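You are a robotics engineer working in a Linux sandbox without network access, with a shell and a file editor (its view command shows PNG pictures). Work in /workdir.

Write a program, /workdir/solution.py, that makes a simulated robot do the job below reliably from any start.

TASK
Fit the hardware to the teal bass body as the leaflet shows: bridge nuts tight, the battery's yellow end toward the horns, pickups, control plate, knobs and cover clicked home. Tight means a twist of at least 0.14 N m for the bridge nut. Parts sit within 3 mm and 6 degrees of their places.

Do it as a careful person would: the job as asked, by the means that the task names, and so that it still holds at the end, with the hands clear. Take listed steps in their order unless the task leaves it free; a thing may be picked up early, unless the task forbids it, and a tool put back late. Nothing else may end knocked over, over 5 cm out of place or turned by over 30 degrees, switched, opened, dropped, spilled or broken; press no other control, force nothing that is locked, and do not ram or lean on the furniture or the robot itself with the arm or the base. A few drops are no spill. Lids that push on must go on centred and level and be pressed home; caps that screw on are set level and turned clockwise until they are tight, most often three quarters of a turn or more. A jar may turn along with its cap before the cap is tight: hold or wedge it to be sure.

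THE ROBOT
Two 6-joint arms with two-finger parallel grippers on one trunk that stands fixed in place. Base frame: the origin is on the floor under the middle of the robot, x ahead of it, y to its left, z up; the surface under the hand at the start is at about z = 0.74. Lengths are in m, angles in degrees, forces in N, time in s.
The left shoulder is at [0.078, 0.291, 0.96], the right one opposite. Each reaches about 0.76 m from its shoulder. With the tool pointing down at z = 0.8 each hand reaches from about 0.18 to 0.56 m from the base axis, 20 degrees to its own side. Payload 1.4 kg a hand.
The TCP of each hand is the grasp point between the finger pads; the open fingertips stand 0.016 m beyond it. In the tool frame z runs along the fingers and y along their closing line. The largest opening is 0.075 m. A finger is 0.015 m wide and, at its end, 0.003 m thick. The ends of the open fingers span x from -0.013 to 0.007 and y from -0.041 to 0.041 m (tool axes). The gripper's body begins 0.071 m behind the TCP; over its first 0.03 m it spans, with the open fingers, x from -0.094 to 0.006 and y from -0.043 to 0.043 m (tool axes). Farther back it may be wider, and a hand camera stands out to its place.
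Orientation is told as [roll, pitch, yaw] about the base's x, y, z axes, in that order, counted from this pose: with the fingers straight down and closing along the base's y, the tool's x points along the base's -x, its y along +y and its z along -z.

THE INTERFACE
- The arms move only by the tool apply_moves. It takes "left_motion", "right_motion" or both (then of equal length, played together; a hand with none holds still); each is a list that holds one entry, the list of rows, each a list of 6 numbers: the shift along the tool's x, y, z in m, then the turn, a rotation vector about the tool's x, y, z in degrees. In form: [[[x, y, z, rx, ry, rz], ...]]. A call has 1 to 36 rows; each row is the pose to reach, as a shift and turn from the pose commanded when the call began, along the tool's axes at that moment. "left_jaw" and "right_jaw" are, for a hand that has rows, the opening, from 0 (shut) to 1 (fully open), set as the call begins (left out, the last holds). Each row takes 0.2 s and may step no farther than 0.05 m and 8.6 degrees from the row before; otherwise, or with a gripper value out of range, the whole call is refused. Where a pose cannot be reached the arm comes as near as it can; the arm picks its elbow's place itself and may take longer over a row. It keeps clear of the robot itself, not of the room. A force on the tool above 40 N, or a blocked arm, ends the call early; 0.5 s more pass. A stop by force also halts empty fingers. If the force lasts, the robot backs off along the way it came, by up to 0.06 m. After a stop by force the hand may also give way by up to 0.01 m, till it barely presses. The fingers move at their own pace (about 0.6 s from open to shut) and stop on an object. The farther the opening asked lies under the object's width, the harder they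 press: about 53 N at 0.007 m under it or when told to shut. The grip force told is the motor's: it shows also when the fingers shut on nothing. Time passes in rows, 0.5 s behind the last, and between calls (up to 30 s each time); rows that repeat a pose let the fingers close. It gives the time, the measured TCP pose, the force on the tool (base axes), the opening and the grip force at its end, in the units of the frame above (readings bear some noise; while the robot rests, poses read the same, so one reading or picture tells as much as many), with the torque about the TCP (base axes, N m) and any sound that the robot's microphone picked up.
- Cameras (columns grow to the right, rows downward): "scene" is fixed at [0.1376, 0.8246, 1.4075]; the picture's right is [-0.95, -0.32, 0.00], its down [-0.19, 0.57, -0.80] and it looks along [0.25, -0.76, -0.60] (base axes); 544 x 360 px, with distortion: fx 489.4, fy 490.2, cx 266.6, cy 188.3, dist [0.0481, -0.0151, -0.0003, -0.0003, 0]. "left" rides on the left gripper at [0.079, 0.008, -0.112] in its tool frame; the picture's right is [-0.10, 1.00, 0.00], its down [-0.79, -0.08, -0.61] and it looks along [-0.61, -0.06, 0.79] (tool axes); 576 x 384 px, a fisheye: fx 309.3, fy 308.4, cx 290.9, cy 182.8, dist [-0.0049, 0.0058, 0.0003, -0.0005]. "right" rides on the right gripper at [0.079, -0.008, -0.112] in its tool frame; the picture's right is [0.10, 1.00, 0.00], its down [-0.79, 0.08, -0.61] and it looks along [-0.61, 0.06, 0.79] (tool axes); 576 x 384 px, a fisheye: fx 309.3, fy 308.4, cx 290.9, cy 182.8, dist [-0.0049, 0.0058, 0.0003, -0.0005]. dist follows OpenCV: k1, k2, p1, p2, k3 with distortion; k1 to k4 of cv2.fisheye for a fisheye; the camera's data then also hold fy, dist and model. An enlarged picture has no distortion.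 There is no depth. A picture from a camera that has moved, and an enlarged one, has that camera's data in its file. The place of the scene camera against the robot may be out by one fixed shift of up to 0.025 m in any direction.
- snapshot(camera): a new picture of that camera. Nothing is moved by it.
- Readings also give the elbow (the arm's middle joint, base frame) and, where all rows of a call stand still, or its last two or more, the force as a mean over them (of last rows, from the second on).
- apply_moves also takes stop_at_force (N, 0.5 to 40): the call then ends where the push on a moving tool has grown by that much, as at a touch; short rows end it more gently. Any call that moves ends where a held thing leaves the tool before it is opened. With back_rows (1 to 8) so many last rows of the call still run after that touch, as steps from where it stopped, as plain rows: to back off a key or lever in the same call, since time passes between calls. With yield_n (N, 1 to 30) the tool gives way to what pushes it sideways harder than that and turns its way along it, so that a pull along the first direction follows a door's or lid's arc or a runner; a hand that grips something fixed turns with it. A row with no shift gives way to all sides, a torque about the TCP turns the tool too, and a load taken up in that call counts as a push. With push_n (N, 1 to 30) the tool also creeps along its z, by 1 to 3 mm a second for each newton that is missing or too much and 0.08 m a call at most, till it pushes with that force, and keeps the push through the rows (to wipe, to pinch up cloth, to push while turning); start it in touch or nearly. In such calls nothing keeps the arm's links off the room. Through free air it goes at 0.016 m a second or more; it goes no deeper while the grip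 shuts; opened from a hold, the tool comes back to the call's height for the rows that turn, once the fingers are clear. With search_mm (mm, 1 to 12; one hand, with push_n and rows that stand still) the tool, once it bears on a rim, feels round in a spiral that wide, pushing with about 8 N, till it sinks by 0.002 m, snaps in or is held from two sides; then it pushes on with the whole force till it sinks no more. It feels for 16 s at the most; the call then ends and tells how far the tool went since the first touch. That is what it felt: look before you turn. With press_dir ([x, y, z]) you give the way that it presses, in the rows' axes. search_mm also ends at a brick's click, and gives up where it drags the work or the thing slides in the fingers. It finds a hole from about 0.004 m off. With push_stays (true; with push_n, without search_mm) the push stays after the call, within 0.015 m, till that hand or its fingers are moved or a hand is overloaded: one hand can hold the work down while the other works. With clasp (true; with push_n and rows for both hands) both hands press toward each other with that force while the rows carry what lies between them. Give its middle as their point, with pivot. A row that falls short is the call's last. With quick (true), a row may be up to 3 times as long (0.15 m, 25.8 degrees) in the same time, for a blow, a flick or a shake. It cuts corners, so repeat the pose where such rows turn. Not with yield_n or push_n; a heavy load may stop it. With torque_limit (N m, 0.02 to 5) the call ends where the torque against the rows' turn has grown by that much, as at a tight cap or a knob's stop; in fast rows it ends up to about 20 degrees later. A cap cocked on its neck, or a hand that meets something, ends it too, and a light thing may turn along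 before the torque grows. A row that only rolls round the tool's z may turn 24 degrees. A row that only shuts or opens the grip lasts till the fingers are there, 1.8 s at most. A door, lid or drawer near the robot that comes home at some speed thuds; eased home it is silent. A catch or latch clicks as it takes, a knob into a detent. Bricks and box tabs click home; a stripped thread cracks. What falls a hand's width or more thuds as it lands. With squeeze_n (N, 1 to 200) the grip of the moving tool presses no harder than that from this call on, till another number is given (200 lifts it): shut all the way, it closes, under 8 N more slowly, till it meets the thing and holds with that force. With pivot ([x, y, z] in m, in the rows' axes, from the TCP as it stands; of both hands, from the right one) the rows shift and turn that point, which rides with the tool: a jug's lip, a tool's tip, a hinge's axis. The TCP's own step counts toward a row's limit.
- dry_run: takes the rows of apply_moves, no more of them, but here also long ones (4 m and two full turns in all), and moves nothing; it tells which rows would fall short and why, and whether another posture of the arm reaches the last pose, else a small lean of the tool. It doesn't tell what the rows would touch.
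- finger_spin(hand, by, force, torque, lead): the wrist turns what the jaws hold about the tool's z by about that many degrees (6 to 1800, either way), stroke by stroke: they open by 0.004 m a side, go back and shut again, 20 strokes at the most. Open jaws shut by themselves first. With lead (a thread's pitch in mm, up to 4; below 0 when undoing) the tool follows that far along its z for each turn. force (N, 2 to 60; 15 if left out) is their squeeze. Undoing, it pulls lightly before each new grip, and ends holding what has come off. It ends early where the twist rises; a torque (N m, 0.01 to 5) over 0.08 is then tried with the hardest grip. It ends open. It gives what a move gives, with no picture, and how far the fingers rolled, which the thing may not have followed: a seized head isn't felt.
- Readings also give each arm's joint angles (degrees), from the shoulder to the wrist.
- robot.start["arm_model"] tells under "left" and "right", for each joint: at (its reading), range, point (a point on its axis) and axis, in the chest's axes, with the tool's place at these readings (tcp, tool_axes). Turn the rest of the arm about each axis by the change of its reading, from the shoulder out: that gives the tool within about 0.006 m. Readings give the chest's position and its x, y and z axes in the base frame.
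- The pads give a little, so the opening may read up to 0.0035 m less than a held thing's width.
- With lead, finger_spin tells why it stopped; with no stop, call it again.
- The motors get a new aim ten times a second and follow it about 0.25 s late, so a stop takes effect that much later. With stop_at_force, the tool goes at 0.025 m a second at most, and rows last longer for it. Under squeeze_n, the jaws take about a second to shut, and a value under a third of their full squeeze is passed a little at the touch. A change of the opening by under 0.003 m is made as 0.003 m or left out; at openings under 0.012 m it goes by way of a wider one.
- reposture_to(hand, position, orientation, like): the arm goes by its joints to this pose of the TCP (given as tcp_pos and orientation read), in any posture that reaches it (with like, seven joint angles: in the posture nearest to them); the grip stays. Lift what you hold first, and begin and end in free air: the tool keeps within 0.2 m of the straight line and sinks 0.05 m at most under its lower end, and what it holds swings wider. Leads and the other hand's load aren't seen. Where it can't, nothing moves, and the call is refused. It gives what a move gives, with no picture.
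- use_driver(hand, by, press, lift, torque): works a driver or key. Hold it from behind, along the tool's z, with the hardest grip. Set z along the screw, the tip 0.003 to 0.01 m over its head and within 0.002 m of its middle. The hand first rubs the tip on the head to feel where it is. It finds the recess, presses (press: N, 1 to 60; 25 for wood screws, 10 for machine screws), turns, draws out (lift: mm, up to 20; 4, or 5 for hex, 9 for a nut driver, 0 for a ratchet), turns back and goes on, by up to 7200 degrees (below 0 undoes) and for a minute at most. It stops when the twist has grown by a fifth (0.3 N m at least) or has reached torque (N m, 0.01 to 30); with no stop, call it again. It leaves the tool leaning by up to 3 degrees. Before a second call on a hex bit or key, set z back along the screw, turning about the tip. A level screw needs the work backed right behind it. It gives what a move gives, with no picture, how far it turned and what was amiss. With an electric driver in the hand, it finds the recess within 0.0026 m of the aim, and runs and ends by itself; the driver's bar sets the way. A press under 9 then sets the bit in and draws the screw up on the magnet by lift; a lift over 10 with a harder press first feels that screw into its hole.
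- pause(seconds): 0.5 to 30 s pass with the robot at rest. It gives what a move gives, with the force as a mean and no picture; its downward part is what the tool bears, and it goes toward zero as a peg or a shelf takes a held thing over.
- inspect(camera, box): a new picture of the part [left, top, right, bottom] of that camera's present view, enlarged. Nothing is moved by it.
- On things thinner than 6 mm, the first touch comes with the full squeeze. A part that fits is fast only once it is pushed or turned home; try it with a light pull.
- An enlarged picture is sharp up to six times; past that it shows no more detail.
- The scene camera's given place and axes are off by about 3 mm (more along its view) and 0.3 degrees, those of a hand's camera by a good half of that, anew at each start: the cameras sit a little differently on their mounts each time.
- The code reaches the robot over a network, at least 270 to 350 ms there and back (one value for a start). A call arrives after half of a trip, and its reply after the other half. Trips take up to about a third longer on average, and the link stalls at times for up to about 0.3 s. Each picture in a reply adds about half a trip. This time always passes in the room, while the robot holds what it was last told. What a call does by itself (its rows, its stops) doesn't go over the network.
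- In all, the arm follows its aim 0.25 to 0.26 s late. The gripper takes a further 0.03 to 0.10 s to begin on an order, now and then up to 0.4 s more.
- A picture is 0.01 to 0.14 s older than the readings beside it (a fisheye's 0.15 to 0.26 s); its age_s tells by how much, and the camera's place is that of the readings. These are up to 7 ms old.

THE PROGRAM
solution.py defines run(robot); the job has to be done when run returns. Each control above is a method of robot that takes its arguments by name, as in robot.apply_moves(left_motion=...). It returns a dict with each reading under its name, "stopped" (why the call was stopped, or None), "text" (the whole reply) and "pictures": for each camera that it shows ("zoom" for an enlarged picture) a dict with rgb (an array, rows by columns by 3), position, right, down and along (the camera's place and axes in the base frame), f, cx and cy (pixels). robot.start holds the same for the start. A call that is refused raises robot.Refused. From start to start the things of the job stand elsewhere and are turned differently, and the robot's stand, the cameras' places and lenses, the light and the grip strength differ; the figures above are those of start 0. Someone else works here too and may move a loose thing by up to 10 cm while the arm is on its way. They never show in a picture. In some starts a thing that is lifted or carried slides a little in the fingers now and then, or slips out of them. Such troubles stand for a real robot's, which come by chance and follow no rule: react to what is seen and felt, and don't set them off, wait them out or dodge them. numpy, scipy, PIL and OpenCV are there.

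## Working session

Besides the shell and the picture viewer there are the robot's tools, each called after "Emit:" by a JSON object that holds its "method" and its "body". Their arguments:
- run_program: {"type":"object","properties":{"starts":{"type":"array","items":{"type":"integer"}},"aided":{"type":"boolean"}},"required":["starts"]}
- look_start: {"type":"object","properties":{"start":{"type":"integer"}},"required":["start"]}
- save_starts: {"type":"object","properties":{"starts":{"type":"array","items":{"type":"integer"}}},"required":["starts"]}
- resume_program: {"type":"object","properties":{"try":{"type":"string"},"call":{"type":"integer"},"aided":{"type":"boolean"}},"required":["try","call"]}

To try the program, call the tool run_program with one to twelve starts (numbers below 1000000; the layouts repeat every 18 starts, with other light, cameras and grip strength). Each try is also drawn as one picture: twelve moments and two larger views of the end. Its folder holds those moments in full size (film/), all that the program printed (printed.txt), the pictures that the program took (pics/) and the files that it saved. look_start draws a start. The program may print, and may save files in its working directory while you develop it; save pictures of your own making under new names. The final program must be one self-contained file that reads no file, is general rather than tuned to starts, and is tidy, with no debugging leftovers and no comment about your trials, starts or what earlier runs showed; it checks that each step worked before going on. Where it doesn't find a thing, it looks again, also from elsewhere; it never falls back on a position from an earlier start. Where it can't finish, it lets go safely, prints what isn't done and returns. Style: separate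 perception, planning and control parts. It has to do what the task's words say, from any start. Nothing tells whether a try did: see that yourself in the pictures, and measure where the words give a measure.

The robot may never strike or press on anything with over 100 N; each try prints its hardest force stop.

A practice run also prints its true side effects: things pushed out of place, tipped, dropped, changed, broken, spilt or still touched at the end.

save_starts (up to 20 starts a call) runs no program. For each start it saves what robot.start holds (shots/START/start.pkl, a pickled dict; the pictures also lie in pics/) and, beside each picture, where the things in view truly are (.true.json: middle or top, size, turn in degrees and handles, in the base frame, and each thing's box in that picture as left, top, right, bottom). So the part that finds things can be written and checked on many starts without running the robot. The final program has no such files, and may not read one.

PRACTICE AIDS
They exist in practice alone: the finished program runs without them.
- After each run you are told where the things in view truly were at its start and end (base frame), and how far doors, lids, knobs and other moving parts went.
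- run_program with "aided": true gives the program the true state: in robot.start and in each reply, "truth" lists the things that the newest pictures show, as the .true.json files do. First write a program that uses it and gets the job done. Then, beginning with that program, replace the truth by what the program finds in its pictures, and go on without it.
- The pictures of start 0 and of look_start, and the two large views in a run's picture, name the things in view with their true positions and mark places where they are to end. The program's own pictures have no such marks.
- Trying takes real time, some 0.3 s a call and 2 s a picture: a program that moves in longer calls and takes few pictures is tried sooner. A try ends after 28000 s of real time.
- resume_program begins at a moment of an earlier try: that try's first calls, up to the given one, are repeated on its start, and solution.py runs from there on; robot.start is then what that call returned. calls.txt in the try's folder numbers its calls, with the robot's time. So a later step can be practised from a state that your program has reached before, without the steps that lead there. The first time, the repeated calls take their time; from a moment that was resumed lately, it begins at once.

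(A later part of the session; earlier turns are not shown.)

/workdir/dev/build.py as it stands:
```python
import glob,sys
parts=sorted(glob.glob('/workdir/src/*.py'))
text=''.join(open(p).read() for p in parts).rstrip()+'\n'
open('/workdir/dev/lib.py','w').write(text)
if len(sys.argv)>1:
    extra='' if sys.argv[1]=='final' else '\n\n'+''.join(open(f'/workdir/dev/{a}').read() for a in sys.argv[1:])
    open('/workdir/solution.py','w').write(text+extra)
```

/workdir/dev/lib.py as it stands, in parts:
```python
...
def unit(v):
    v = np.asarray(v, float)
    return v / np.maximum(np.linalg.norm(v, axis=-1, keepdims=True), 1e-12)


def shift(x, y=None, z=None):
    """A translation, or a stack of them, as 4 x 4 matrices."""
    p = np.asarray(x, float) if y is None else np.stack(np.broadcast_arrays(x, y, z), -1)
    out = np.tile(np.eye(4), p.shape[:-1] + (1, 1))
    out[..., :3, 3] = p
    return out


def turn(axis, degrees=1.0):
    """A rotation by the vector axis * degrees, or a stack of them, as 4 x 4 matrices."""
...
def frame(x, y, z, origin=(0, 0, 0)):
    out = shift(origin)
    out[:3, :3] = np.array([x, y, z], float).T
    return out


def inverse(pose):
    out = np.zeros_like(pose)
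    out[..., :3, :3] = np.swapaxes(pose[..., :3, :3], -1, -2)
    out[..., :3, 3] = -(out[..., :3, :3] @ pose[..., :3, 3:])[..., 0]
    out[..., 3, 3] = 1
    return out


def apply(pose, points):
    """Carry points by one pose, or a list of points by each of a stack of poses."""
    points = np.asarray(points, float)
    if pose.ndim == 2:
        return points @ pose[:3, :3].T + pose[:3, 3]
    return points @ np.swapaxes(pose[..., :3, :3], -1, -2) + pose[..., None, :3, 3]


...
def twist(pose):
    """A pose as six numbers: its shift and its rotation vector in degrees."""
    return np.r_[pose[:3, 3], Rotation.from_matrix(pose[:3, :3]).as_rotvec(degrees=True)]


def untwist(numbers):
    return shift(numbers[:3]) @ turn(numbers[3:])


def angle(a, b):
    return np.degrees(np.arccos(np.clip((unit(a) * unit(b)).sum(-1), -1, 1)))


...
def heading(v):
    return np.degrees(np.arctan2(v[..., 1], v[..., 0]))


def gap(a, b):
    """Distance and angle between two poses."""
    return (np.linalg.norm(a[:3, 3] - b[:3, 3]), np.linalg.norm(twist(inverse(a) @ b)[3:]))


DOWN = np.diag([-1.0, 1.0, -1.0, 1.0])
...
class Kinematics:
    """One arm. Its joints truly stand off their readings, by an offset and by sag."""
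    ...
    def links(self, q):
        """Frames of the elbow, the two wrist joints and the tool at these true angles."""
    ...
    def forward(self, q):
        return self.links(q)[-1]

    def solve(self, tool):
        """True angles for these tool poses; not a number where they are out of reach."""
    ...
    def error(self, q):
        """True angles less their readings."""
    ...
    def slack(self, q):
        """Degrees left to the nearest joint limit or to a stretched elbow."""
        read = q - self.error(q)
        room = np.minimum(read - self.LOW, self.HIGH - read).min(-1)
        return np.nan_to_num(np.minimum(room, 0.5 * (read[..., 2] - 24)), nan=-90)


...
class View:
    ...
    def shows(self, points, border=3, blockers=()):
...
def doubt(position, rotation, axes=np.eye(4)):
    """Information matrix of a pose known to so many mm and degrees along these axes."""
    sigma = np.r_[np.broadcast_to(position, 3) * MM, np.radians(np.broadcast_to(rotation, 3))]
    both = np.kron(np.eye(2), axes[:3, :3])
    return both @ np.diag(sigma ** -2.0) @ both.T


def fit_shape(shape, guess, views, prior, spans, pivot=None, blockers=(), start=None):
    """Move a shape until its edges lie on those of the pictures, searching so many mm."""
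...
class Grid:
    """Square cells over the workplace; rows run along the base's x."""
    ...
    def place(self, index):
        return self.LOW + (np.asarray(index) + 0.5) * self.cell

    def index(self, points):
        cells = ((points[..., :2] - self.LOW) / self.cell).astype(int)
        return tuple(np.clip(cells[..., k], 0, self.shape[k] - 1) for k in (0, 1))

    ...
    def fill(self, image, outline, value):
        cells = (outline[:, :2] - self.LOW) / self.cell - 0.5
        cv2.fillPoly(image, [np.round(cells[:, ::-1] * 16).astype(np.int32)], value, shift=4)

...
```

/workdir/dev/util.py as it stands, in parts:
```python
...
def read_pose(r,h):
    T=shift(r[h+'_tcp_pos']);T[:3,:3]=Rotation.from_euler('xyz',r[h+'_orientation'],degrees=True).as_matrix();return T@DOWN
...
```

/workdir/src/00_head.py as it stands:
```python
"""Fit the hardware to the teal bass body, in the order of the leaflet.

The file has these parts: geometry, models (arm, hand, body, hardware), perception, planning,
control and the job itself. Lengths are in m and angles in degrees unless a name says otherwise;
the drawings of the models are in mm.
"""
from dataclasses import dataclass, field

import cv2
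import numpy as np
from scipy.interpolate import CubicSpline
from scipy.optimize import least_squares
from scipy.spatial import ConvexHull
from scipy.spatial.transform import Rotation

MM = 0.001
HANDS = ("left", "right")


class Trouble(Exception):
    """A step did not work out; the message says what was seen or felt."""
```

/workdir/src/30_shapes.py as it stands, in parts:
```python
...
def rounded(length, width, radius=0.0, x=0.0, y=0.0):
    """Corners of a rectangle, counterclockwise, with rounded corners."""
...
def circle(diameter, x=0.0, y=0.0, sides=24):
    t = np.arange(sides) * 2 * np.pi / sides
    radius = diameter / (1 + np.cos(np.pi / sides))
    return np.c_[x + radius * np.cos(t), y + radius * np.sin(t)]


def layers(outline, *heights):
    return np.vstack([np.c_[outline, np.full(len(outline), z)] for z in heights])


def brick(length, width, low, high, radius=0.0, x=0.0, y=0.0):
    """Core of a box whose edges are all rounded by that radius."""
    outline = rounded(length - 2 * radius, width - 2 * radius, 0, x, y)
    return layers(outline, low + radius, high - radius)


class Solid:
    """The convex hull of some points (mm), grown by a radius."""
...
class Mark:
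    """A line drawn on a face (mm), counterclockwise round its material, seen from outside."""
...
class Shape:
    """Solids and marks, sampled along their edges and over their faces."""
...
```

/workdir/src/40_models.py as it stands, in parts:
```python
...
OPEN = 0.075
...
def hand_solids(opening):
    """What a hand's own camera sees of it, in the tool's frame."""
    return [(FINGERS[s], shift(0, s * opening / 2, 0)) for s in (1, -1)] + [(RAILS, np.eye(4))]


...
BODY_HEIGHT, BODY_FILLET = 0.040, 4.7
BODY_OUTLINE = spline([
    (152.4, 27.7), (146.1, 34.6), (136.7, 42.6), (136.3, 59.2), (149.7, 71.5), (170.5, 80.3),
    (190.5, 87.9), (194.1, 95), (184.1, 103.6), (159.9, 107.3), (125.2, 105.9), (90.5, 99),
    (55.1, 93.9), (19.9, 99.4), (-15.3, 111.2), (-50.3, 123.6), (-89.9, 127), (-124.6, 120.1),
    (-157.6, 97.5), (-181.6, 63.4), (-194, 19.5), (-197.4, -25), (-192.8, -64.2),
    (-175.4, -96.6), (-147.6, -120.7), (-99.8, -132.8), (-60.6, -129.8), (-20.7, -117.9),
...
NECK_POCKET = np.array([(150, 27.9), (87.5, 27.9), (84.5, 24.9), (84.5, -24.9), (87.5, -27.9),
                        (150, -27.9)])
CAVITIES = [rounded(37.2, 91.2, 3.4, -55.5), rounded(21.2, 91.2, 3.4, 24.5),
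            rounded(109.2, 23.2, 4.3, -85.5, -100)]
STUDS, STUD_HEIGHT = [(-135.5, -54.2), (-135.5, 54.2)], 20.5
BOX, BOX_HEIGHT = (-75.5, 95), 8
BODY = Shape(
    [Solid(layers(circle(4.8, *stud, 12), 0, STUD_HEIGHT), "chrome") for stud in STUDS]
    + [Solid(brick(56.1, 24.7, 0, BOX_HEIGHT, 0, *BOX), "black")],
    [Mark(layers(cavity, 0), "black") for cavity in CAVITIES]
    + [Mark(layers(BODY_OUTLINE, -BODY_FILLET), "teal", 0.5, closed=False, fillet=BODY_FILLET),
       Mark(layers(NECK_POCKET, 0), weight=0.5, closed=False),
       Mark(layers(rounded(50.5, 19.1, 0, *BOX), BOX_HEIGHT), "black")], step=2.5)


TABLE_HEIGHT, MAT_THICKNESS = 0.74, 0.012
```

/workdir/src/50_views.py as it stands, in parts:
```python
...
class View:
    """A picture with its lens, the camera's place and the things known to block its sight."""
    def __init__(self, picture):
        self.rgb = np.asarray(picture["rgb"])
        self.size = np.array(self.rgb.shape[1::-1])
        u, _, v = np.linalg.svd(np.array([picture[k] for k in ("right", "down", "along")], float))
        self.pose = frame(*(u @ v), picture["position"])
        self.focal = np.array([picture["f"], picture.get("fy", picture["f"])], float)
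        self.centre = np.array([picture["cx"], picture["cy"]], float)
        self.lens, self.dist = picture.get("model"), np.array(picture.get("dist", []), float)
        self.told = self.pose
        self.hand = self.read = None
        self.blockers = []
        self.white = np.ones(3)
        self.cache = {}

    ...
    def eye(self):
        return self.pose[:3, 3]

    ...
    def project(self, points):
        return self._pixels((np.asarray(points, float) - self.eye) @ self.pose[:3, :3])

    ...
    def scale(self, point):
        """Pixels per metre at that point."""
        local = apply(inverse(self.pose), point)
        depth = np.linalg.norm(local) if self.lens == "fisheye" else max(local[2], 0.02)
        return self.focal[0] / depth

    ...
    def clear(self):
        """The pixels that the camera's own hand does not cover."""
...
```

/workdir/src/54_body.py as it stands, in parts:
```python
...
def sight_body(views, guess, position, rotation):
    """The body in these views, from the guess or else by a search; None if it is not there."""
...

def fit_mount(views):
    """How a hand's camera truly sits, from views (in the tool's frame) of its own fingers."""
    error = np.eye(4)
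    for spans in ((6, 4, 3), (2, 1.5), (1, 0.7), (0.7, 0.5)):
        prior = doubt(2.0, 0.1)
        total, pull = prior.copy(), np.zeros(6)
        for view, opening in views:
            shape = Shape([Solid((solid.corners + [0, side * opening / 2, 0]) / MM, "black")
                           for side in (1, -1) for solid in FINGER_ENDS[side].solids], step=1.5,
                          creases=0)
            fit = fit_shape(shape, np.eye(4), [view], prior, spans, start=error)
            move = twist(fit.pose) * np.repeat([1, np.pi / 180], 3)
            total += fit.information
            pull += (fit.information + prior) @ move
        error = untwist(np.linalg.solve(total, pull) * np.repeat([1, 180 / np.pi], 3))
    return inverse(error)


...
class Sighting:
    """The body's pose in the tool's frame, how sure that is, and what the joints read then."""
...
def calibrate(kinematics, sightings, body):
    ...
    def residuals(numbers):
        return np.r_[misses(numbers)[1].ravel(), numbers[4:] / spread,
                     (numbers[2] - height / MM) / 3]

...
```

View /tmp/a.png

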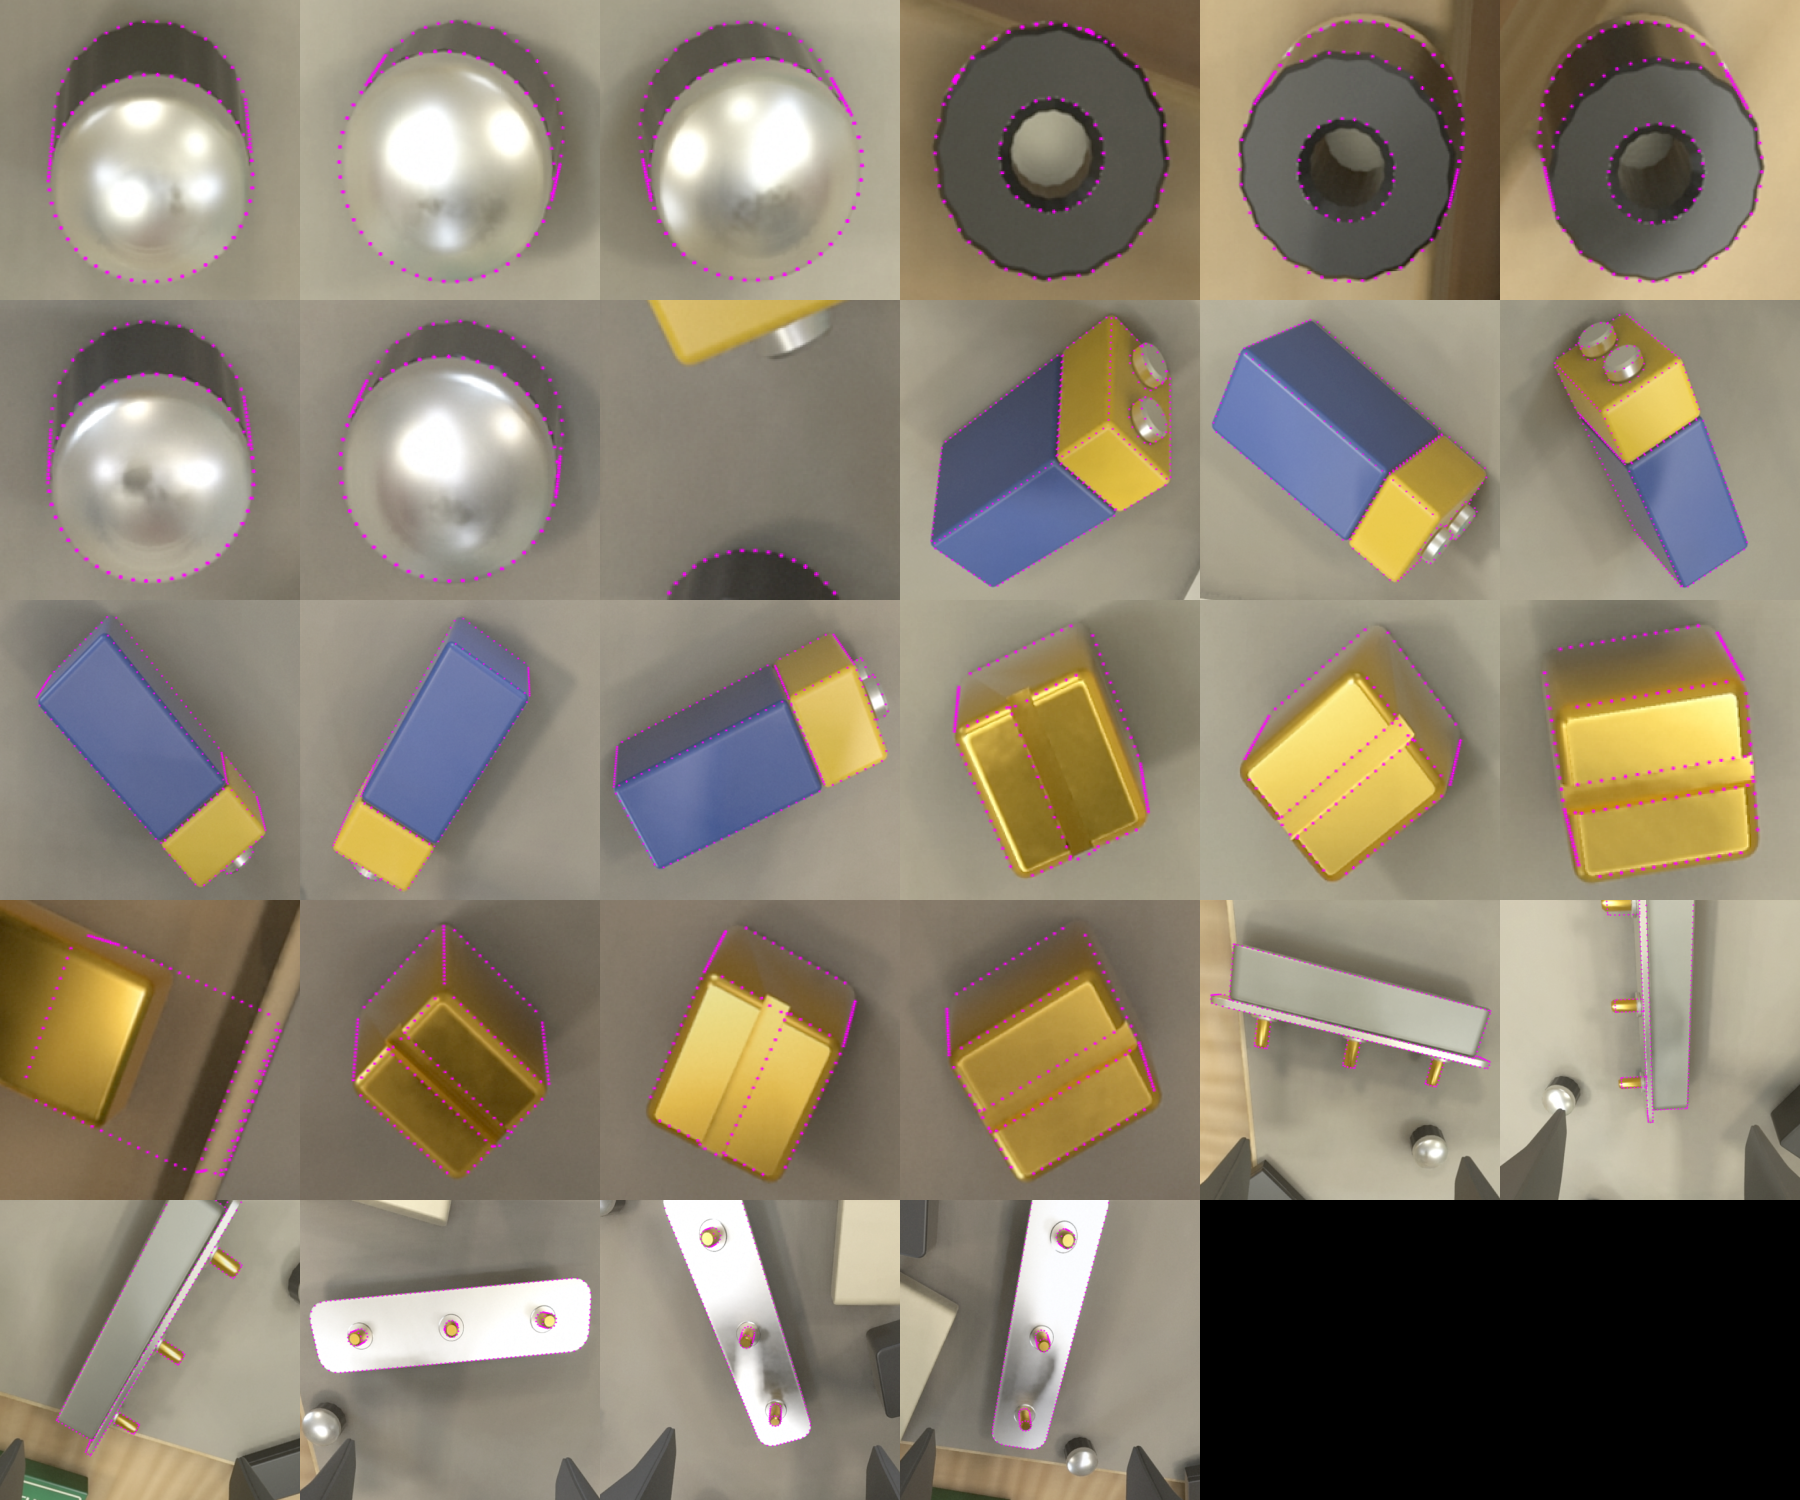

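```bash
cd /workdir; python3 - <<'EOF'
p='src/40_models.py';s=open(p).read()
s=s.replace('''TABLE_HEIGHT, MAT_THICKNESS = 0.74, 0.012
''','''# The mat's frame has its origin in the top face, 157 mm behind the front edge, and x toward
# the leaflet. The platform is the robot's own, in the base frame.
TABLE_HEIGHT, MAT_THICKNESS = 0.74, 0.012
MAT = Shape([Solid(brick(526, 779, -12, 0, x=106))], step=6, creases=1)
LEAFLET = Shape([Solid([(x, y, z) for x, z in ((171, 0), (321, 272), (360, 0))
                        for y in (-211, 211)])], step=6, creases=1)
SURROUNDINGS = Shape([Solid(brick(700, 500, -12, 70, x=100, y=side * 820)) for side in (1, -1)]
                     + [Solid(brick(500, 2000, -12, 270, x=630))], step=200)
PLATFORM = Shape([Solid(brick(300, 900, 820, 880)), Solid(brick(130, 130, 880, 1500, x=-100))],
                 step=200)
''')
s=s.replace("STUDS, STUD_HEIGHT = [(-135.5, -54.2), (-135.5, 54.2)], 20.5","STUDS, STUD_HEIGHT = [(-135.5, -54), (-135.5, 54)], 20.5")
open(p,'w').write(s)
EOF
cat > src/44_parts.py <<'EOF'
@dataclass(eq=False)
class Kind:
    """One sort of hardware. Its frame stands at the middle of its underside when it is fitted.

    seats: its places in the body's frame (x, y, z in mm).
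    entry: how far above its seat it begins to enter (mm).
    let_go: how far above its seat it is far enough in to be let go (mm).
    grips: the ways to hold it, each a closing line, a width and points between the pads (mm).
    faces: its directions that can point up when it lies at rest.
    twins: the turns that leave it looking the same.
    """
    name: str
    shape: Shape
    seats: list
    entry: float
    let_go: float
    grips: list
    faces: list
    twins: np.ndarray
    round: bool = False

    @cached_property
    def middle(self):
        return self.shape.skin.mean(0).round(3) * [0 if self.round else 1, 0, 1]

    def seat(self, number, height=0.0):
        return shift(np.array(self.seats[number], float) * MM + height * Z)


def turns(count):
    return turn(Z, np.arange(count) * 360 / count)


def spots(diameter, xs, ys, height, material, weight):
    return [Mark(layers(circle(diameter, x, y, 12), height), material, weight)
            for x in xs for y in ys]


def underside(diameter, material):
    return Mark(layers(circle(diameter, sides=12)[::-1], 0), material, normal=(0, 0, -1))


def pickup(name, length, material, poles, x):
    shape = Shape([Solid(layers(rounded(length, 90, 3.2), 0, 31.5), material)],
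                  spots(6.1, poles, STRINGS, 31.5, "spot" if material == "black" else "any", 0.7),
                  creases=0.5 if material == "black" else 0.2)
    grips = [(X, length, [(0, y, z) for y, z in ((0, 16), (0, 25), (22, 16), (22, 24))]),
             (Z, 31.5, [(0, y, 15.7) for y in (0, 22)])]
    return Kind(name, shape, [(x, 0, -20)], 20, 6, grips, [Z, -Z, X, Y], turns(2))


STRINGS = (-28.5, -9.5, 9.5, 28.5)
SHAFTS = (-40, 0, 40)

WIDE_PICKUP = pickup("wide pickup", 35.8, "black", (-8, 8), -55.5)
SLIM_PICKUP = pickup("slim pickup", 20, "cream", (0,), 24.5)
BRIDGE = Kind(
    "bridge",
    Shape([Solid(layers(rounded(26, 130, 3.2), 0, 11), "chrome"),
           Solid(layers(rounded(35, 80, 3.2, -17.5), 0, 11), "chrome")],
          spots(7, (0,), (-54, 54), 11, "black", 2) + spots(5.8, (-26,), STRINGS, 11, "black", 2)
          + [Mark(layers(rounded(17, 15.5, 0, 0, y), 11), weight=0.5) for y in STRINGS]),
    [(-135.5, 0, 0)], STUD_HEIGHT, 3, [(X, 48, [(-11, 0, 5.5)])], [Z], turns(1))
NUT = Kind(
    "bridge nut",
    Shape([Solid(layers(circle(22), 4, 14), "black"), Solid(layers(circle(13.8), 0, 4), "black")],
          spots(6.2, (0,), (0,), 14, "black", 1) + [underside(6.8, "black")], step=1),
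    [(x, y, 11) for x, y in STUDS], STUD_HEIGHT - 11, 0,
    [(Y, 22, [(0, 0, 9)])], [Z, -Z, X, -X], turns(24), round=True)
SADDLE = Kind(
    "saddle",
    Shape([Solid(brick(16, 14.6, 0, 19.2, 1.2), "brass", 1.2),
           Solid(brick(15.6, 2.4, 18, 20), "brass")], step=1, creases=0.15),
    [(-135.5, y, 5) for y in STRINGS], 6, 0,
    [(X, 16, [(0, 0, 10), (0, 0, 14)]), (Y, 14.6, [(0, 0, 10)]), (Z, 20, [(0, 0, 10)])],
    [Z, X, Y], turns(2))
PLATE = Kind(
    "control plate",
    Shape([Solid(layers(rounded(122, 29.8, 7.7), 19.6, 22.2), "chrome"),
           Solid(layers(rounded(108, 22, 4.5), 0, 19.6), "steel")]
          + [Solid(layers(circle(5.8, x, 0, 12), 22.2, 36.2), "brass") for x in SHAFTS]),
    [(-85.5, -100, -19.6)], 19.6, 8,
    [(Y, 29.8, [(0, 0, 21)]), (X, 45.8, [(20, 0, 30)]), (Z, 22.2, [(20, 0, 11.1)])],
    [Z, unit([0, 19.6, 3.9])], turns(2))
KNOB = Kind(
    "knob",
    Shape([Solid(layers(circle(19), 0, 14.2), "black"),
           Solid(np.vstack([layers(circle(18.9 * np.cos(t)), 14.2 + 4.8 * np.sin(t))
                            for t in np.radians([0, 30, 55, 75])]), "chrome")],
          [underside(8.5, "any")], step=1),
    [(-85.5 + x, -100, 4) for x in SHAFTS], 12.6, 6,
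    [(Y, 19, [(0, 0, 8)])], [Z, -Z, X, -X], turns(24), round=True)
BATTERY = Kind(
    "battery",
    Shape([Solid(brick(33.5, 17, 0, 26, 0.7, -7.25), "blue", 0.7),
           Solid(brick(11.8, 17, 0, 26, 0.7, 15.4), "yellow", 0.7)]
          + [Solid([(x, y, z + dz) for y, dz in circle(7, sides=12) for x in (21.3, 24)], "chrome")
             for z in (6.75, 19.25)], step=1.5),
    [(*BOX, -17)], 25, 12,
    [(Y, 17, [(-1, 0, 13), (-1, 0, 21)]), (X, 45.3, [(-1.35, 0, 13)]), (Z, 26, [(-1, 0, 13)])],
    [Z, Y, -X], np.array([np.eye(4), shift(0, 0, 0.026) @ turn(X, 180)]))
COVER = Kind(
    "battery cover",
    Shape([Solid(brick(63, 31.5, 0, 12), "black")], [underside(0.1, "any")][:0]),
    [(*BOX, 0)], 8, 4, [(Y, 31.5, [(0, 0, 6)]), (X, 63, [(0, 0, 6)])], [Z, -Z, Y], turns(2))

LEAFLET_ORDER = (WIDE_PICKUP, SLIM_PICKUP, BRIDGE, NUT, SADDLE, PLATE, KNOB, BATTERY, COVER)


EOF
sed -i 's/, \[underside(0.1, "any")\]\[:0\])/)/' src/44_parts.py
sed -i 's/^from dataclasses import dataclass, field/from dataclasses import dataclass, field\nfrom functools import cache, cached_property/' src/00_head.py
cat > src/60_terrain.py <<'EOF'
# ======================================================================================
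# Planning: room for the arm
# ======================================================================================

class Terrain:
    """The height of what stands in each cell of the workplace."""

    GRID = Grid(0.002)

    def __init__(self, heights):
        self.heights, self.cache = heights, {}

    @classmethod
    def around(cls, mat, body):
        """The table, the mat, the leaflet, the robot's platform and the bare body."""
        table = np.full(cls.GRID.shape, mat[2, 3] - MAT_THICKNESS, np.float32)
        ground = cls(table).plus([(MAT, mat), (LEAFLET, mat), (SURROUNDINGS, mat),
                                  (PLATFORM, np.eye(4))])
        along = unit(np.gradient(BODY_OUTLINE, axis=0))
        outline = BODY_OUTLINE + BODY_FILLET * along[:, ::-1] * [1, -1]
        for points, depth in [(outline, 0)] + [(c, 0.01) for c in CAVITIES + [NECK_POCKET]]:
            cls.GRID.fill(ground.heights, apply(body, layers(points, 0) * MM), body[2, 3] - depth)
        return ground.plus([(BODY, body)])

    def plus(self, placed):
        """This terrain with some shapes standing in it."""
        heights, grid = self.heights.copy(), self.GRID
        for shape, pose in placed:
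            for solid in shape.solids:
                corners, pad = apply(pose, solid.corners), solid.radius + grid.cell
                (x0, y0), (x1, y1) = (grid.index(p) for p in (corners.min(0) - pad,
                                                              corners.max(0) + pad))
                places = grid.place(np.stack(np.mgrid[x0:x1 + 1, y0:y1 + 1], -1))
                planes = solid.planes @ inverse(pose)
                rise = np.where(np.abs(planes[:, 2]) < 1e-6, 1e-6, planes[:, 2])
                spare = 0.4 * grid.cell * np.linalg.norm(planes[:, :2], axis=1)
                levels = (spare - planes[:, 3] - places @ planes[:, :2].T) / rise
                top = np.where(rise > 0, levels, np.inf).min(-1)
                inside = top >= np.where(rise < 0, levels, -np.inf).max(-1)
                patch = heights[x0:x1 + 1, y0:y1 + 1]
                patch[inside] = np.maximum(patch, top)[inside]
        return Terrain(heights)

    def height(self, points, radius=0.0):
        """The greatest height within that radius of each point."""
        cells = round(radius / self.GRID.cell)
        if cells not in self.cache:
            pool = 1 if cells < 5 else 2 if cells < 12 else 4
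            heights = cv2.dilate(self.heights, np.ones((pool, pool), np.uint8), anchor=(0, 0))
            disc = cv2.getStructuringElement(cv2.MORPH_ELLIPSE, (2 * (cells // pool) + 1,) * 2)
            self.cache[cells] = Grid(pool * self.GRID.cell), cv2.dilate(heights[::pool, ::pool], disc)
        grid, heights = self.cache[cells]
        return heights[grid.index(points)]

    def clears(self, points, radius, rise=None):
        """Whether all points of each set keep that far from the terrain, sideways and upward."""
        return (points[..., 2] - self.height(points, radius)
                > (radius if rise is None else rise)).all(-1)

    def hides(self, eyes, points):
        """Whether the terrain stands in the way from an eye to a point."""
        share = np.linspace(0.17, 0.95, 22)[:, None] ** 2
        way = points[..., None, :] + (eyes - points)[..., None, :] * share
        return (way[..., 2] < self.height(way) - 0.002).any(-1)

    def level_room(self, height):
        """For each cell, how far the ground around it stays level at that height."""
        level = (np.abs(self.heights - height) < 0.001).astype(np.uint8)
        return cv2.distanceTransform(level, cv2.DIST_L2, 5) * self.GRID.cell


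def dotted(corners, spacing):
    """Points along a line through these corners (mm)."""
    return MM * np.vstack([np.linspace(a, b, 2 + int(np.linalg.norm(np.subtract(b, a)) / spacing))
                           for a, b in zip(corners, corners[1:])])


FINGER_END = np.vstack([dotted([(7, top, -10), (7, tip, 16), (-7, tip, 16), (-25, top, -10)], 4)
                        for tip, top in ((0, 0), (2.4, 6.8))]
                       + [dotted([(0, 3, 12), (-9, 6.8, -10)], 5)])
FINGER_ROOT = np.vstack([dotted([(7, y2, -60), (7, y1, -27), (7, y0, -12), (-27, y0, -12),
                                 (-41, y1, -27), (-70, y2, -41), (-95, y2, -44)], 9)
                         for y0, y1, y2 in ((0, 1, 3), (7, 13.5, 24))])
HAND_BLOCK = np.vstack([dotted([(7, 45, z), (7, -45, z), (-95, -45, z), (-95, 45, z), (7, 45, z)],
                               14) for z in (-60, -82)])
CAMERA_STALK = dotted([(85, 0, -121), (0, 0, -125)], 20)
HAND_MOTOR = dotted([(-44, 0, -105), (-44, 0, -180)], 25)


def finger_points(tools, points, opening):
    half = np.asarray(opening, float).reshape(-1, 1, 1) / 2 * tools[:, None, :3, 1]
    return np.concatenate([apply(tools, points) + half,
                           apply(tools, points * [1, -1, 1]) - half], 1)


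def hand_fits(terrain, tools, opening, margin=0.0):
    """Whether the hand is clear at each of these poses; the fingertips may come very near."""
    opening = np.broadcast_to(opening, len(tools))
    fits = np.ones(len(tools), bool)
    for points, on_finger, radius, rise in (
            (CAMERA_STALK, False, 0.02, 0.02), (HAND_MOTOR, False, 0.038, 0.035),
            (FINGER_END, True, 0.002, 0.0012), (FINGER_ROOT, True, 0.006, 0.004),
            (HAND_BLOCK, False, 0.008, 0.006)):
        placed = (finger_points(tools[fits], points, opening[fits]) if on_finger
                  else apply(tools[fits], points))
        fits[fits] = terrain.clears(placed, radius + margin, rise + margin)
    return fits


def arm_fits(terrain, arm, q, opening, margin=0.0, load=None):
    """Whether the arm can stand at each of these true angles, clear of everything."""
    fits = arm.slack(q) > 2
    elbow, wrist, palm, tools = arm.links(q[fits])
    share = np.linspace(0, 1, 6)[:, None]
    fore = wrist[:, None, :3, 3] * (1 - share) + elbow[:, None, :3, 3] * share
    motor = apply(palm, np.array([(-0.065, 0, 0), (-0.03, 0, 0), (0, 0, -0.035)]))
    free = terrain.clears(np.concatenate([fore, motor], 1), 0.038 + margin)
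    if load is not None:
        free &= terrain.clears(apply(tools, load), 0.004 + margin, margin)
    free[free] = hand_fits(terrain, tools[free], np.broadcast_to(opening, len(q))[fits][free],
                           margin)
    fits[fits] = free
    return fits


def between(first, last, step=2.0):
    return np.linspace(first, last, 2 + int(np.abs(last - first).max() / step))


def plan_route(terrain, arm, start, goal, opening, load=None, margin=0.012):
    """Angles by which the arm passes from start to goal; near either end it may come closer."""
    ends = arm.forward(np.array([start, goal]))

    def free(first, last):
        q = between(first, last, 1.5)
        away = np.min([np.abs(q - end).max(1) for end in (start, goal)], 0)
        return (arm_fits(terrain, arm, q[away > 8], opening, margin, load).all()
                and arm_fits(terrain, arm, q[(away > 2) & (away <= 8)], opening, 0, load).all())

    if free(start, goal):
        return [start, goal]
    rng = np.random.default_rng(0)
    stops = []
    for end, q in zip(ends, (start, goal)):
        inward = unit((arm.base - end[:3, 3]) * [1, 1, 0])
        moves = np.array([up * Z + back * inward for up in (0.03, 0.06, 0.1, 0.15)
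                          for back in (0, 0.05, -0.05)])
        moves = np.vstack([moves, -np.outer((0.04, 0.08), end[:3, 2])])
        raised = arm.solve(shift(moves) @ end)
        stops.append([q] + [r for r in raised[arm_fits(terrain, arm, raised, opening, margin, load)]
                            if free(q, r)])
    ways = [[start, a, b, goal] for a in stops[0] for b in stops[1]]
    for spread in (0, 15, 30):
        if spread:
            ways = [[start, a, (a + b) / 2 + rng.normal([0, -10, 0, 0, 0, 0], spread), b, goal]
                    for a, b in ([ends[rng.integers(len(ends))] for ends in stops]
                                 for _ in range(120))]
        for way in sorted(ways, key=lambda way: np.linalg.norm(np.diff(way, axis=0), axis=1).sum()):
            if all(free(a, b) for a, b in zip(way[1:-2], way[2:-1])):
                return way
    raise Trouble("no clear way for the arm")


def travel(first, last):
    return np.abs((last - first) * [1, 1, 1, 0.7, 0.7, 0.4]).max(-1) / 100


def sight_options(terrain, arm, lens, targets, distances, margin, rng, count=2500):
    """Random postures that aim the hand's camera at the targets, and what each shows of them.

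    The lens is a view of the open hand's camera, placed in the tool's frame.
    """
    aims = targets[rng.integers(len(targets), size=(3, count))].mean(0)
    lean = turn(Z, rng.uniform(0, 360, count)) @ turn(X, 50 * np.sqrt(rng.random(count)))
    aside = turn(Y, rng.normal(0, 8, count)) @ turn(X, rng.uniform(-20, -6, count))
    cameras = (shift(aims) @ lean @ shift(0, 0, rng.uniform(*distances, count)) @ DOWN
               @ turn(Z, rng.uniform(0, 360, count)) @ aside)
    q = arm.solve(cameras @ inverse(lens.pose))
    keep = (arm.slack(q) > 6) & arm_fits(terrain, arm, q, OPEN, margin)
    q, cameras = q[keep][:400], cameras[keep][:400]
    pixels = lens.project(apply(lens.pose @ inverse(cameras), targets))
    shown = ((pixels > 12) & (pixels < lens.size - 12)).all(-1)
    column, row = np.clip(pixels, 0, lens.size - 1).astype(int).transpose(2, 0, 1)
    eyes = cameras[:, None, :3, 3]
    shown &= lens.clear()[row, column] & ~terrain.hides(eyes, targets[None])
    return q, shown, eyes - targets


EOF
cat > src/70_control.py <<'EOF'
# ======================================================================================
# Control: one arm with its hand and camera
# ======================================================================================

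class Link:
    """The robot, and its latest readings."""

    def __init__(self, robot):
        self.robot, self.readings = robot, robot.start

    def call(self, control, **arguments):
        try:
            reply = getattr(self.robot, control)(**arguments)
        except self.robot.Refused as refusal:
            raise Trouble(f"{control} was refused: {refusal}") from None
        if "left_tcp_pos" in reply:
            self.readings = reply
        return reply


class Arm:
    """Moves are given as true poses or angles, and sent as steps from what the arm reads."""

    def __init__(self, link, hand):
        self.link, self.hand = link, hand
        self.kinematics = Kinematics(link.robot.start, hand)
        self.mount, self.white = np.eye(4), np.ones(3)
        self.load = None
        self.lens = None
        self.first = link.robot.start["pictures"][hand]
        self.set_mount(np.eye(4))

    def reading(self, name):
        return np.array(self.link.readings[f"{self.hand}_{name}"], float)

    @property
    def read(self):
        pose = shift(self.reading("tcp_pos"))
        pose[:3, :3] = Rotation.from_euler("xyz", self.reading("orientation"), True).as_matrix()
        return pose @ DOWN

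    @property
    def angles(self):
        q = self.kinematics.solve(self.read)
        if not np.isfinite(q).all():
            q = np.delete(self.reading("joint angles"), 2)
        return q + self.kinematics.error(q)

    @property
    def tool(self):
        return self.kinematics.forward(self.angles)

    @property
    def opening(self):
        return float(self.reading("width"))

    def set_mount(self, mount):
        """Take over how the camera truly sits, against the place that is told for it."""
        start, self.link.readings = self.link.readings, self.link.robot.start
        self.mount = mount
        self.lens = self.view(self.first)
        self.lens.pose = self.lens.local
        self.link.readings = start

    def view(self, picture):
        view = View(picture)
        view.hand, view.read, view.white = self.hand, self.read, self.white
        view.local = self.mount @ inverse(view.read) @ view.pose
        view.pose = self.tool @ view.local
        view.blockers = [(shape, inverse(view.local) @ pose)
                         for shape, pose in hand_solids(self.opening)]
        return view

    def snapshot(self):
        return self.view(self.link.call("snapshot", camera=self.hand)["pictures"][self.hand])

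    def enlarge(self, points, border=0.0):
        """An enlarged picture of these points and so much around them."""
        tool = self.tool
        local = apply(inverse(tool), points)
        pixels = self.lens.project(local)
        low, high, size = pixels.min(0), pixels.max(0), self.lens.size
        half = 0.55 * (high - low).max() + border * self.lens.scale(local.mean(0))
        half = int(np.clip(half, size[0] / 12, size[1] / 2 - 2))
        x, y = np.clip((low + high) / 2, half, size - half - 1).astype(int).tolist()
        reply = self.link.call("inspect", camera=self.hand,
                               box=[x - half, y - half, x + half, y + half])
        return self.view(reply["pictures"]["zoom"])

    def send(self, rows, opening=None, **options):
        if opening is not None:
            options[f"{self.hand}_jaw"] = float(np.clip(opening / OPEN, 0, 1))
        motion = [np.round(rows, 6).tolist()]
        return self.link.call("apply_moves", **{f"{self.hand}_motion": motion}, **options)

    def rest(self, rows=1, opening=None, **options):
        return self.send(np.zeros((rows, 6)), opening, **options)

    def follow(self, way, stride=0.04, sweep=7.0, settle=1, **options):
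        """Pass through a close sequence of true angles, in rows of at most that size."""
        poses = self.kinematics.read_pose(np.asarray(way))
        if not np.isfinite(poses).all():
            raise Trouble("a pose is out of reach")
        cost = [max(d / stride, a / sweep) for d, a in map(gap, poses, poses[1:])]
        run = np.r_[0, np.cumsum(cost)] + np.arange(len(poses)) * 1e-9
        marks = np.linspace(0, run[-1], 1 + int(np.ceil(run[-1])))[1:]
        q = np.stack([np.interp(marks, run, column) for column in np.transpose(way)], -1)
        origin, poses = self.read, list(self.kinematics.read_pose(q))
        while True:
            count = next((k for k, pose in enumerate(poses)
                          if k >= 36 - settle or gap(origin, pose)[1] > 150), len(poses))
            rows = [twist(inverse(origin) @ pose) for pose in poses[:count]]
            origin, poses = poses[count - 1], poses[count:]
            reply = self.send(rows + rows[-1:] * (0 if poses else settle), **options)
            if reply["stopped"] or not poses:
                return reply

    def glide(self, target, **options):
        """Move the tool straight to this pose."""
        start = self.tool
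        move = twist(inverse(start) @ target)
        count = 2 + int(max(np.linalg.norm(move[:3]) / 0.01, np.linalg.norm(move[3:]) / 3))
        poses = np.array([start @ untwist(share * move) for share in np.linspace(0, 1, count)])
        return self.follow(self.kinematics.solve(poses), **options)

    def settle_at(self, target, within=0.0007, tries=3):
        """Correct the pose until the readings tell that the tool is there."""
        for _ in range(tries):
            distance, turned = gap(self.tool, target)
            if distance < within and turned < within * 500:
                break
            self.glide(target, settle=2)

    def go(self, terrain, goal, opening=None, margin=0.012):
        """Travel to these true angles, clear of the terrain."""
        if opening is not None and abs(opening - self.opening) > 0.004:
            self.rest(2, opening)
        way = plan_route(terrain, self.kinematics, self.angles, goal, self.opening, self.load,
                         margin)
        reply = self.follow(np.vstack([between(a, b) for a, b in zip(way, way[1:])]), settle=2)
        if reply["stopped"]:
            raise Trouble(f"the {self.hand} arm was stopped: {reply['stopped']}")


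EOF
python3 - <<'EOF'
p='/workdir/src/50_views.py';s=open(p).read()
s=s.replace("        self.told = self.pose\n        self.hand = self.read = None\n","        self.hand = self.read = self.local = None\n");open(p,'w').write(s)
p='/workdir/dev/util.py';s=open(p).read()
s=s.replace("v.told","v.pose");open(p,'w').write(s)
EOF
python3 dev/build.py; cd dev; time python3 -c "
from util import *
for k in LEAFLET_ORDER: print(k.name,k.middle*1000,len(k.shape.point),len(k.shape.skin))"
```

```text
wide pickup [ 1.  0. 16.] 676 240
slim pickup [-0. -0. 16.] 596 240
bridge [-8.  0.  5.] 746 210
bridge nut [-0.  0.  8.] 576 197
saddle [-0. -0. 10.] 208 214
control plate [-0.  0. 14.] 1104 172
knob [-0.  0.  8.] 816 174
battery [-2.  0. 13.] 416 196
battery cover [1. 0. 6.] 216 240
real	0m0.996s
user	0m0.936s
sys	0m0.104s
```

```bash
cd /workdir; python3 - <<'EOF'
p='src/44_parts.py';s=open(p).read()
s=s.replace("        return self.shape.skin.mean(0).round(3) * [0 if self.round else 1, 0, 1]","        return (self.shape.hull.min(0) + self.shape.hull.max(0)) / 2")
open(p,'w').write(s)
p='src/40_models.py';s=open(p).read()
s=s.replace('''PLATFORM = Shape([Solid(brick(300, 900, 820, 880)), Solid(brick(130, 130, 880, 1500, x=-100))],
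                 step=200)''','''PLATFORM = Shape([Solid(brick(300, 900, 820, 880))]
                 + [Solid(layers(circle(100, 60, y, 12), 880, 1000)) for y in (-300, 300)], step=200)''')
open(p,'w').write(s)
p='src/60_terrain.py';s=open(p).read()
s=s.replace('''    if load is not None:
        free &=''','''    upper = elbow[:, None, :3, 3] * share + arm.base * (1 - share)
    outliers = apply(tools, np.array([CAMERA_STALK[0], (0, 0, 0), (-0.09, 0, -0.06)]))
    free &= np.linalg.norm(upper[:, :, None] - outliers[:, None], axis=-1).min((1, 2)) > 0.08
    if load is not None:
        free &=''')
open(p,'w').write(s)
p='src/54_body.py';s=open(p).read()
s=s.replace('''def fit_mount(views):''','''def guess_mat(body):
    """The mat as it would lie with the body in its middle and the leaflet on the far side."""
    across = body[:3, 1] * np.sign(body[0, 1]) if abs(body[0, 1]) > 0.5 else X
    return shift(body[:3, 3] - BODY_HEIGHT * Z) @ turn(Z, heading(across))


def fit_mat(views, body):
    """The level pose at which the mat's rim and the leaflet's sides lie on the pictures."""
    guess = guess_mat(body)
    shape = Shape(MAT.solids + LEAFLET.solids, step=6, creases=1)
    fits = [fit_shape(shape, shift(dx, dy, 0) @ guess, views, doubt((40, 40, 0.1), (0.02, 0.02, 5)),
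                      (16, 10, 6, 4, 3, 2, 2), blockers=[(BODY_BLOCK, body, 0.0)])
            for dx in (-0.025, 0, 0.025) for dy in (-0.025, 0, 0.025)]
    return max(fits, key=lambda fit: fit.support)


def fit_mount(views):''')
s=s.replace("(numbers[2] - height / MM) / 3]","(numbers[2] - height / MM) / 0.7]")
open(p,'w').write(s)
p='src/40_models.py';s=open(p).read()
s=s.replace('''BOX_HEIGHT), "black")], step=2.5)
''','''BOX_HEIGHT), "black")], step=2.5)
BODY_BLOCK = Shape([Solid(layers(BODY_OUTLINE[::4] * 1.03, -40, 0))], step=50)
''')
open(p,'w').write(s)
EOF
cat > src/76_bench.py <<'EOF'
# ======================================================================================
# Control: looking over the workplace
# ======================================================================================

PARKED = np.array([-50.0, -10, 115, 75, 90, 0])


class Bench:
    """What is known of the workplace, and the moves that find it out."""

    def __init__(self, robot):
        self.link = Link(robot)
        self.arms = {hand: Arm(self.link, hand) for hand in HANDS}
        self.rng = np.random.default_rng(0)
        self.body = self.mat = self.bare = None
        self.loose, self.fitted = [], []
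        self.clutter = None
        self.terrains = {}

    def settle(self, body, mat):
        self.body, self.mat, self.bare = body, mat, Terrain.around(mat, body)

    def terrain(self):
        return self.bare

    def use(self, hand, margin=0.012):
        """That arm, with the other one out of its way."""
        for other in self.arms.values():
            if other.hand != hand and np.abs(other.angles - PARKED).max() > 12:
                other.go(self.terrain(), PARKED, margin=margin)
        return self.arms[hand]

    def find_body(self):
        """A first place for the body: from the first pictures, or else by looking around."""
        for arm in self.arms.values():
            fit = sight_body([arm.view(arm.first)], None, 0, 0)
            if fit:
                return fit.pose
        level = Terrain(np.full(Terrain.GRID.shape, TABLE_HEIGHT + 0.12, np.float32))
        self.bare = level.plus([(PLATFORM, np.eye(4))])
        for hand, reach, inward in product(HANDS, (0.25, 0.33), (45, 10)):
            arm = self.use(hand)
            out = turn(Z, -arm.kinematics.side * inward)
            tool = shift(arm.kinematics.base + 0.03 * Z) @ out @ shift(reach, 0, 0) @ DOWN
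            arm.go(self.bare, arm.kinematics.solve(tool), OPEN)
            fit = sight_body([arm.snapshot()], None, 0, 0)
            if fit:
                return fit.pose
        raise Trouble("the bass body is not to be seen")

    def measure_mount(self, arm):
        views = []
        for opening in (0.025, OPEN):
            arm.rest(4, opening)
            view = arm.enlarge(apply(arm.tool, [(0, y, 0) for y in (-0.04, 0.04)]))
            view.pose, view.blockers = view.local, []
            views.append((view, arm.opening))
        arm.set_mount(fit_mount(views) @ arm.mount)

    def sight_from_afar(self, arm, postures):
        """Look at the body from a posture that is unlike the earlier ones."""
        margin = 0.03 if len(postures) > 1 else 0.05
        targets = apply(self.body, BODY.point[::20])
        q, shown, _ = sight_options(self.bare, arm.kinematics, arm.lens, targets, (0.2, 0.34),
                                    margin, self.rng)
        if not len(q):
            raise Trouble("the body is out of the arm's sight")
        unlike = np.min([np.linalg.norm((q - p) * [0.3, 1, 1, 1, 1, 0.5], axis=1)
                         for p in postures], 0) if postures else 100 - 30 * travel(arm.angles, q)
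        arm.go(self.bare, q[np.argmax(unlike * np.minimum(shown.mean(1), 0.75) ** 3)], OPEN, margin)
        if not postures:
            self.measure_mount(arm)
        postures.append(arm.angles)
        view = arm.snapshot()
        return view, sight_body([view], self.body, *((15, 4) if len(postures) < 3 else (4, 1)))

    def calibrate(self, looks=7):
        """Measure both arms' errors against the body, and find the mat."""
        kinematics = {hand: arm.kinematics for hand, arm in self.arms.items()}
        sightings, views = [], []
        for hand in HANDS:
            arm, postures = self.use(hand, 0.04), []
            for _ in range(looks):
                view, fit = self.sight_from_afar(arm, postures)
                if fit:
                    tool = arm.tool
                    sightings.append(Sighting(hand, arm.kinematics.solve(view.read),
                                              inverse(tool) @ fit.pose, fit.information))
                    views.append((view, inverse(fit.pose) @ view.pose))
                    body, misses = calibrate(kinematics, sightings, self.body)
                    self.settle(body, guess_mat(body))
        self.sightings, self.misses = sightings, misses
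        for view, against_body in views:
            view.pose = self.body @ against_body
        self.cal_views = [view for view, _ in views]
        self.matfit = fit_mat(self.cal_views, self.body)
        self.settle(self.body, self.matfit.pose)


EOF
sed -i 's/^from functools import cache, cached_property/from functools import cache, cached_property\nfrom itertools import product/' src/00_head.py
cat > dev/d_survey.py <<'EOF'
def run(robot):
    import pickle,time,sys
    sys.path.insert(0,'/workdir/dev')
    np.set_printoptions(suppress=True,precision=2,linewidth=170)
    b=Bench(robot);t0=time.time()
    body=b.find_body();body=shift(*body[:2,3],.792)@turn(Z,heading(body[:3,0]));b.settle(body,guess_mat(body))
    b.calibrate()
    print('body',twist(b.body)*[1e3,1e3,1e3,1,1,1],'mat',(twist(inverse(b.body)@b.mat)*[1e3,1e3,1e3,1,1,1])[[0,1,5]],round(b.matfit.support,2),b.misses.round(1))
    for a in b.arms.values(): print(a.kinematics.offset,a.kinematics.sag,twist(a.mount)[:3]*1e3)
    print('t',time.time()-t0,time.process_time())
    def strip(v): 
        return {k:x for k,x in vars(v).items() if k not in('cache','blockers')}
    log=dict(body=b.body,mat=b.mat,cal=[strip(v) for v in b.cal_views],sight=[vars(s) for s in b.sightings],survey=[],zoom=[],close=[],kin={h:(a.kinematics.offset,a.kinematics.sag,a.mount) for h,a in b.arms.items()})
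    import json,glob
    p0=np.array(robot.start['left_tcp_pos']);best=None
    truth={}
    orig=b.link.call
    def call(c,**k):
        r=orig(c,**k)
        tr=r.get('truth') or []
        for t in (tr['things'] if isinstance(tr,dict) else tr):
            if t['name']!='bass body': truth[(t['name'],tuple(np.round(t['centre'],2)))]=t
        return r
    b.link.call=call
    T=b.bare;hi=Terrain(np.maximum(T.heights,.79))
    for hand in HANDS[::-1]:
        arm=b.use(hand);side=arm.kinematics.side
        pts=np.array([(x,y*side,0.) for x in np.arange(-.2,.3,.02) for y in np.arange(0,.47,.02)]);pts=apply(b.mat,pts)
        pts=pts[T.height(pts,.004)<b.mat[2,3]+.003];pts[:,2]=T.height(pts)+.008
        todo=np.ones(len(pts));done=set()
        for n in range(5):
            q,shown,ray=sight_options(T,arm.kinematics,arm.lens,pts[todo>0],(.22,.32),.05,b.rng)
            good=shown&(np.linalg.norm(ray,axis=2)<.38)&(angle(ray,Z)<48)
            k=np.argmax(good.sum(1)*(1-.1*travel(arm.angles,q)))
            if good[k].sum()<6: break
            arm.go(hi,q[k],OPEN,.004);v=arm.snapshot();todo[np.flatnonzero(todo)[good[k]]]=0
            print(hand,n,good[k].sum(),int(todo.sum()),end=' | ')
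            log['survey'].append(strip(v))
            for key,t in list(truth.items()):
                c=np.array(t['centre'])
                if key in done or not v.shows(c[None],25)[0] or T.hides(v.eye,c[None])[0] or angle(v.eye-c,Z)>50: continue
                done.add(key);z=arm.enlarge(c[None]+b.rng.normal(0,.004,3),max(t['size'])/2+.025);log['zoom'].append((strip(z),t))
            if todo.sum()<6: break
        for key,t in list(truth.items()):
            c=np.array(t['centre'])
            if (c[1]-b.mat[1,3])*side<0: continue
            tg=c+np.array([(i,j,.004) for i in(-1,0,1) for j in(-1,0,1)])*[max(t['size'])/3,max(t['size'])/3,1]
            q,shown,ray=sight_options(T,arm.kinematics,arm.lens,tg,(.19,.24),.035,b.rng)
            if not len(q): print('noview',key);continue
            k=np.argmax(shown.mean(1)*5-.3*travel(arm.angles,q)-abs(angle(ray[:,4],Z)-28)/30)
            try: arm.go(hi,q[k],OPEN,.004)
            except Trouble as e: print(e);continue
            log['close'].append((strip(arm.enlarge(c[None],max(t['size'])/2+.02)),t))
    print(len(truth),len(log['zoom']),len(log['close']),'t',time.time()-t0,time.process_time())
    pickle.dump(log,open('log.pkl','wb'))
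EOF
python3 dev/build.py d_survey.py; python3 -c "import solution"
```

```text
(no output)
```

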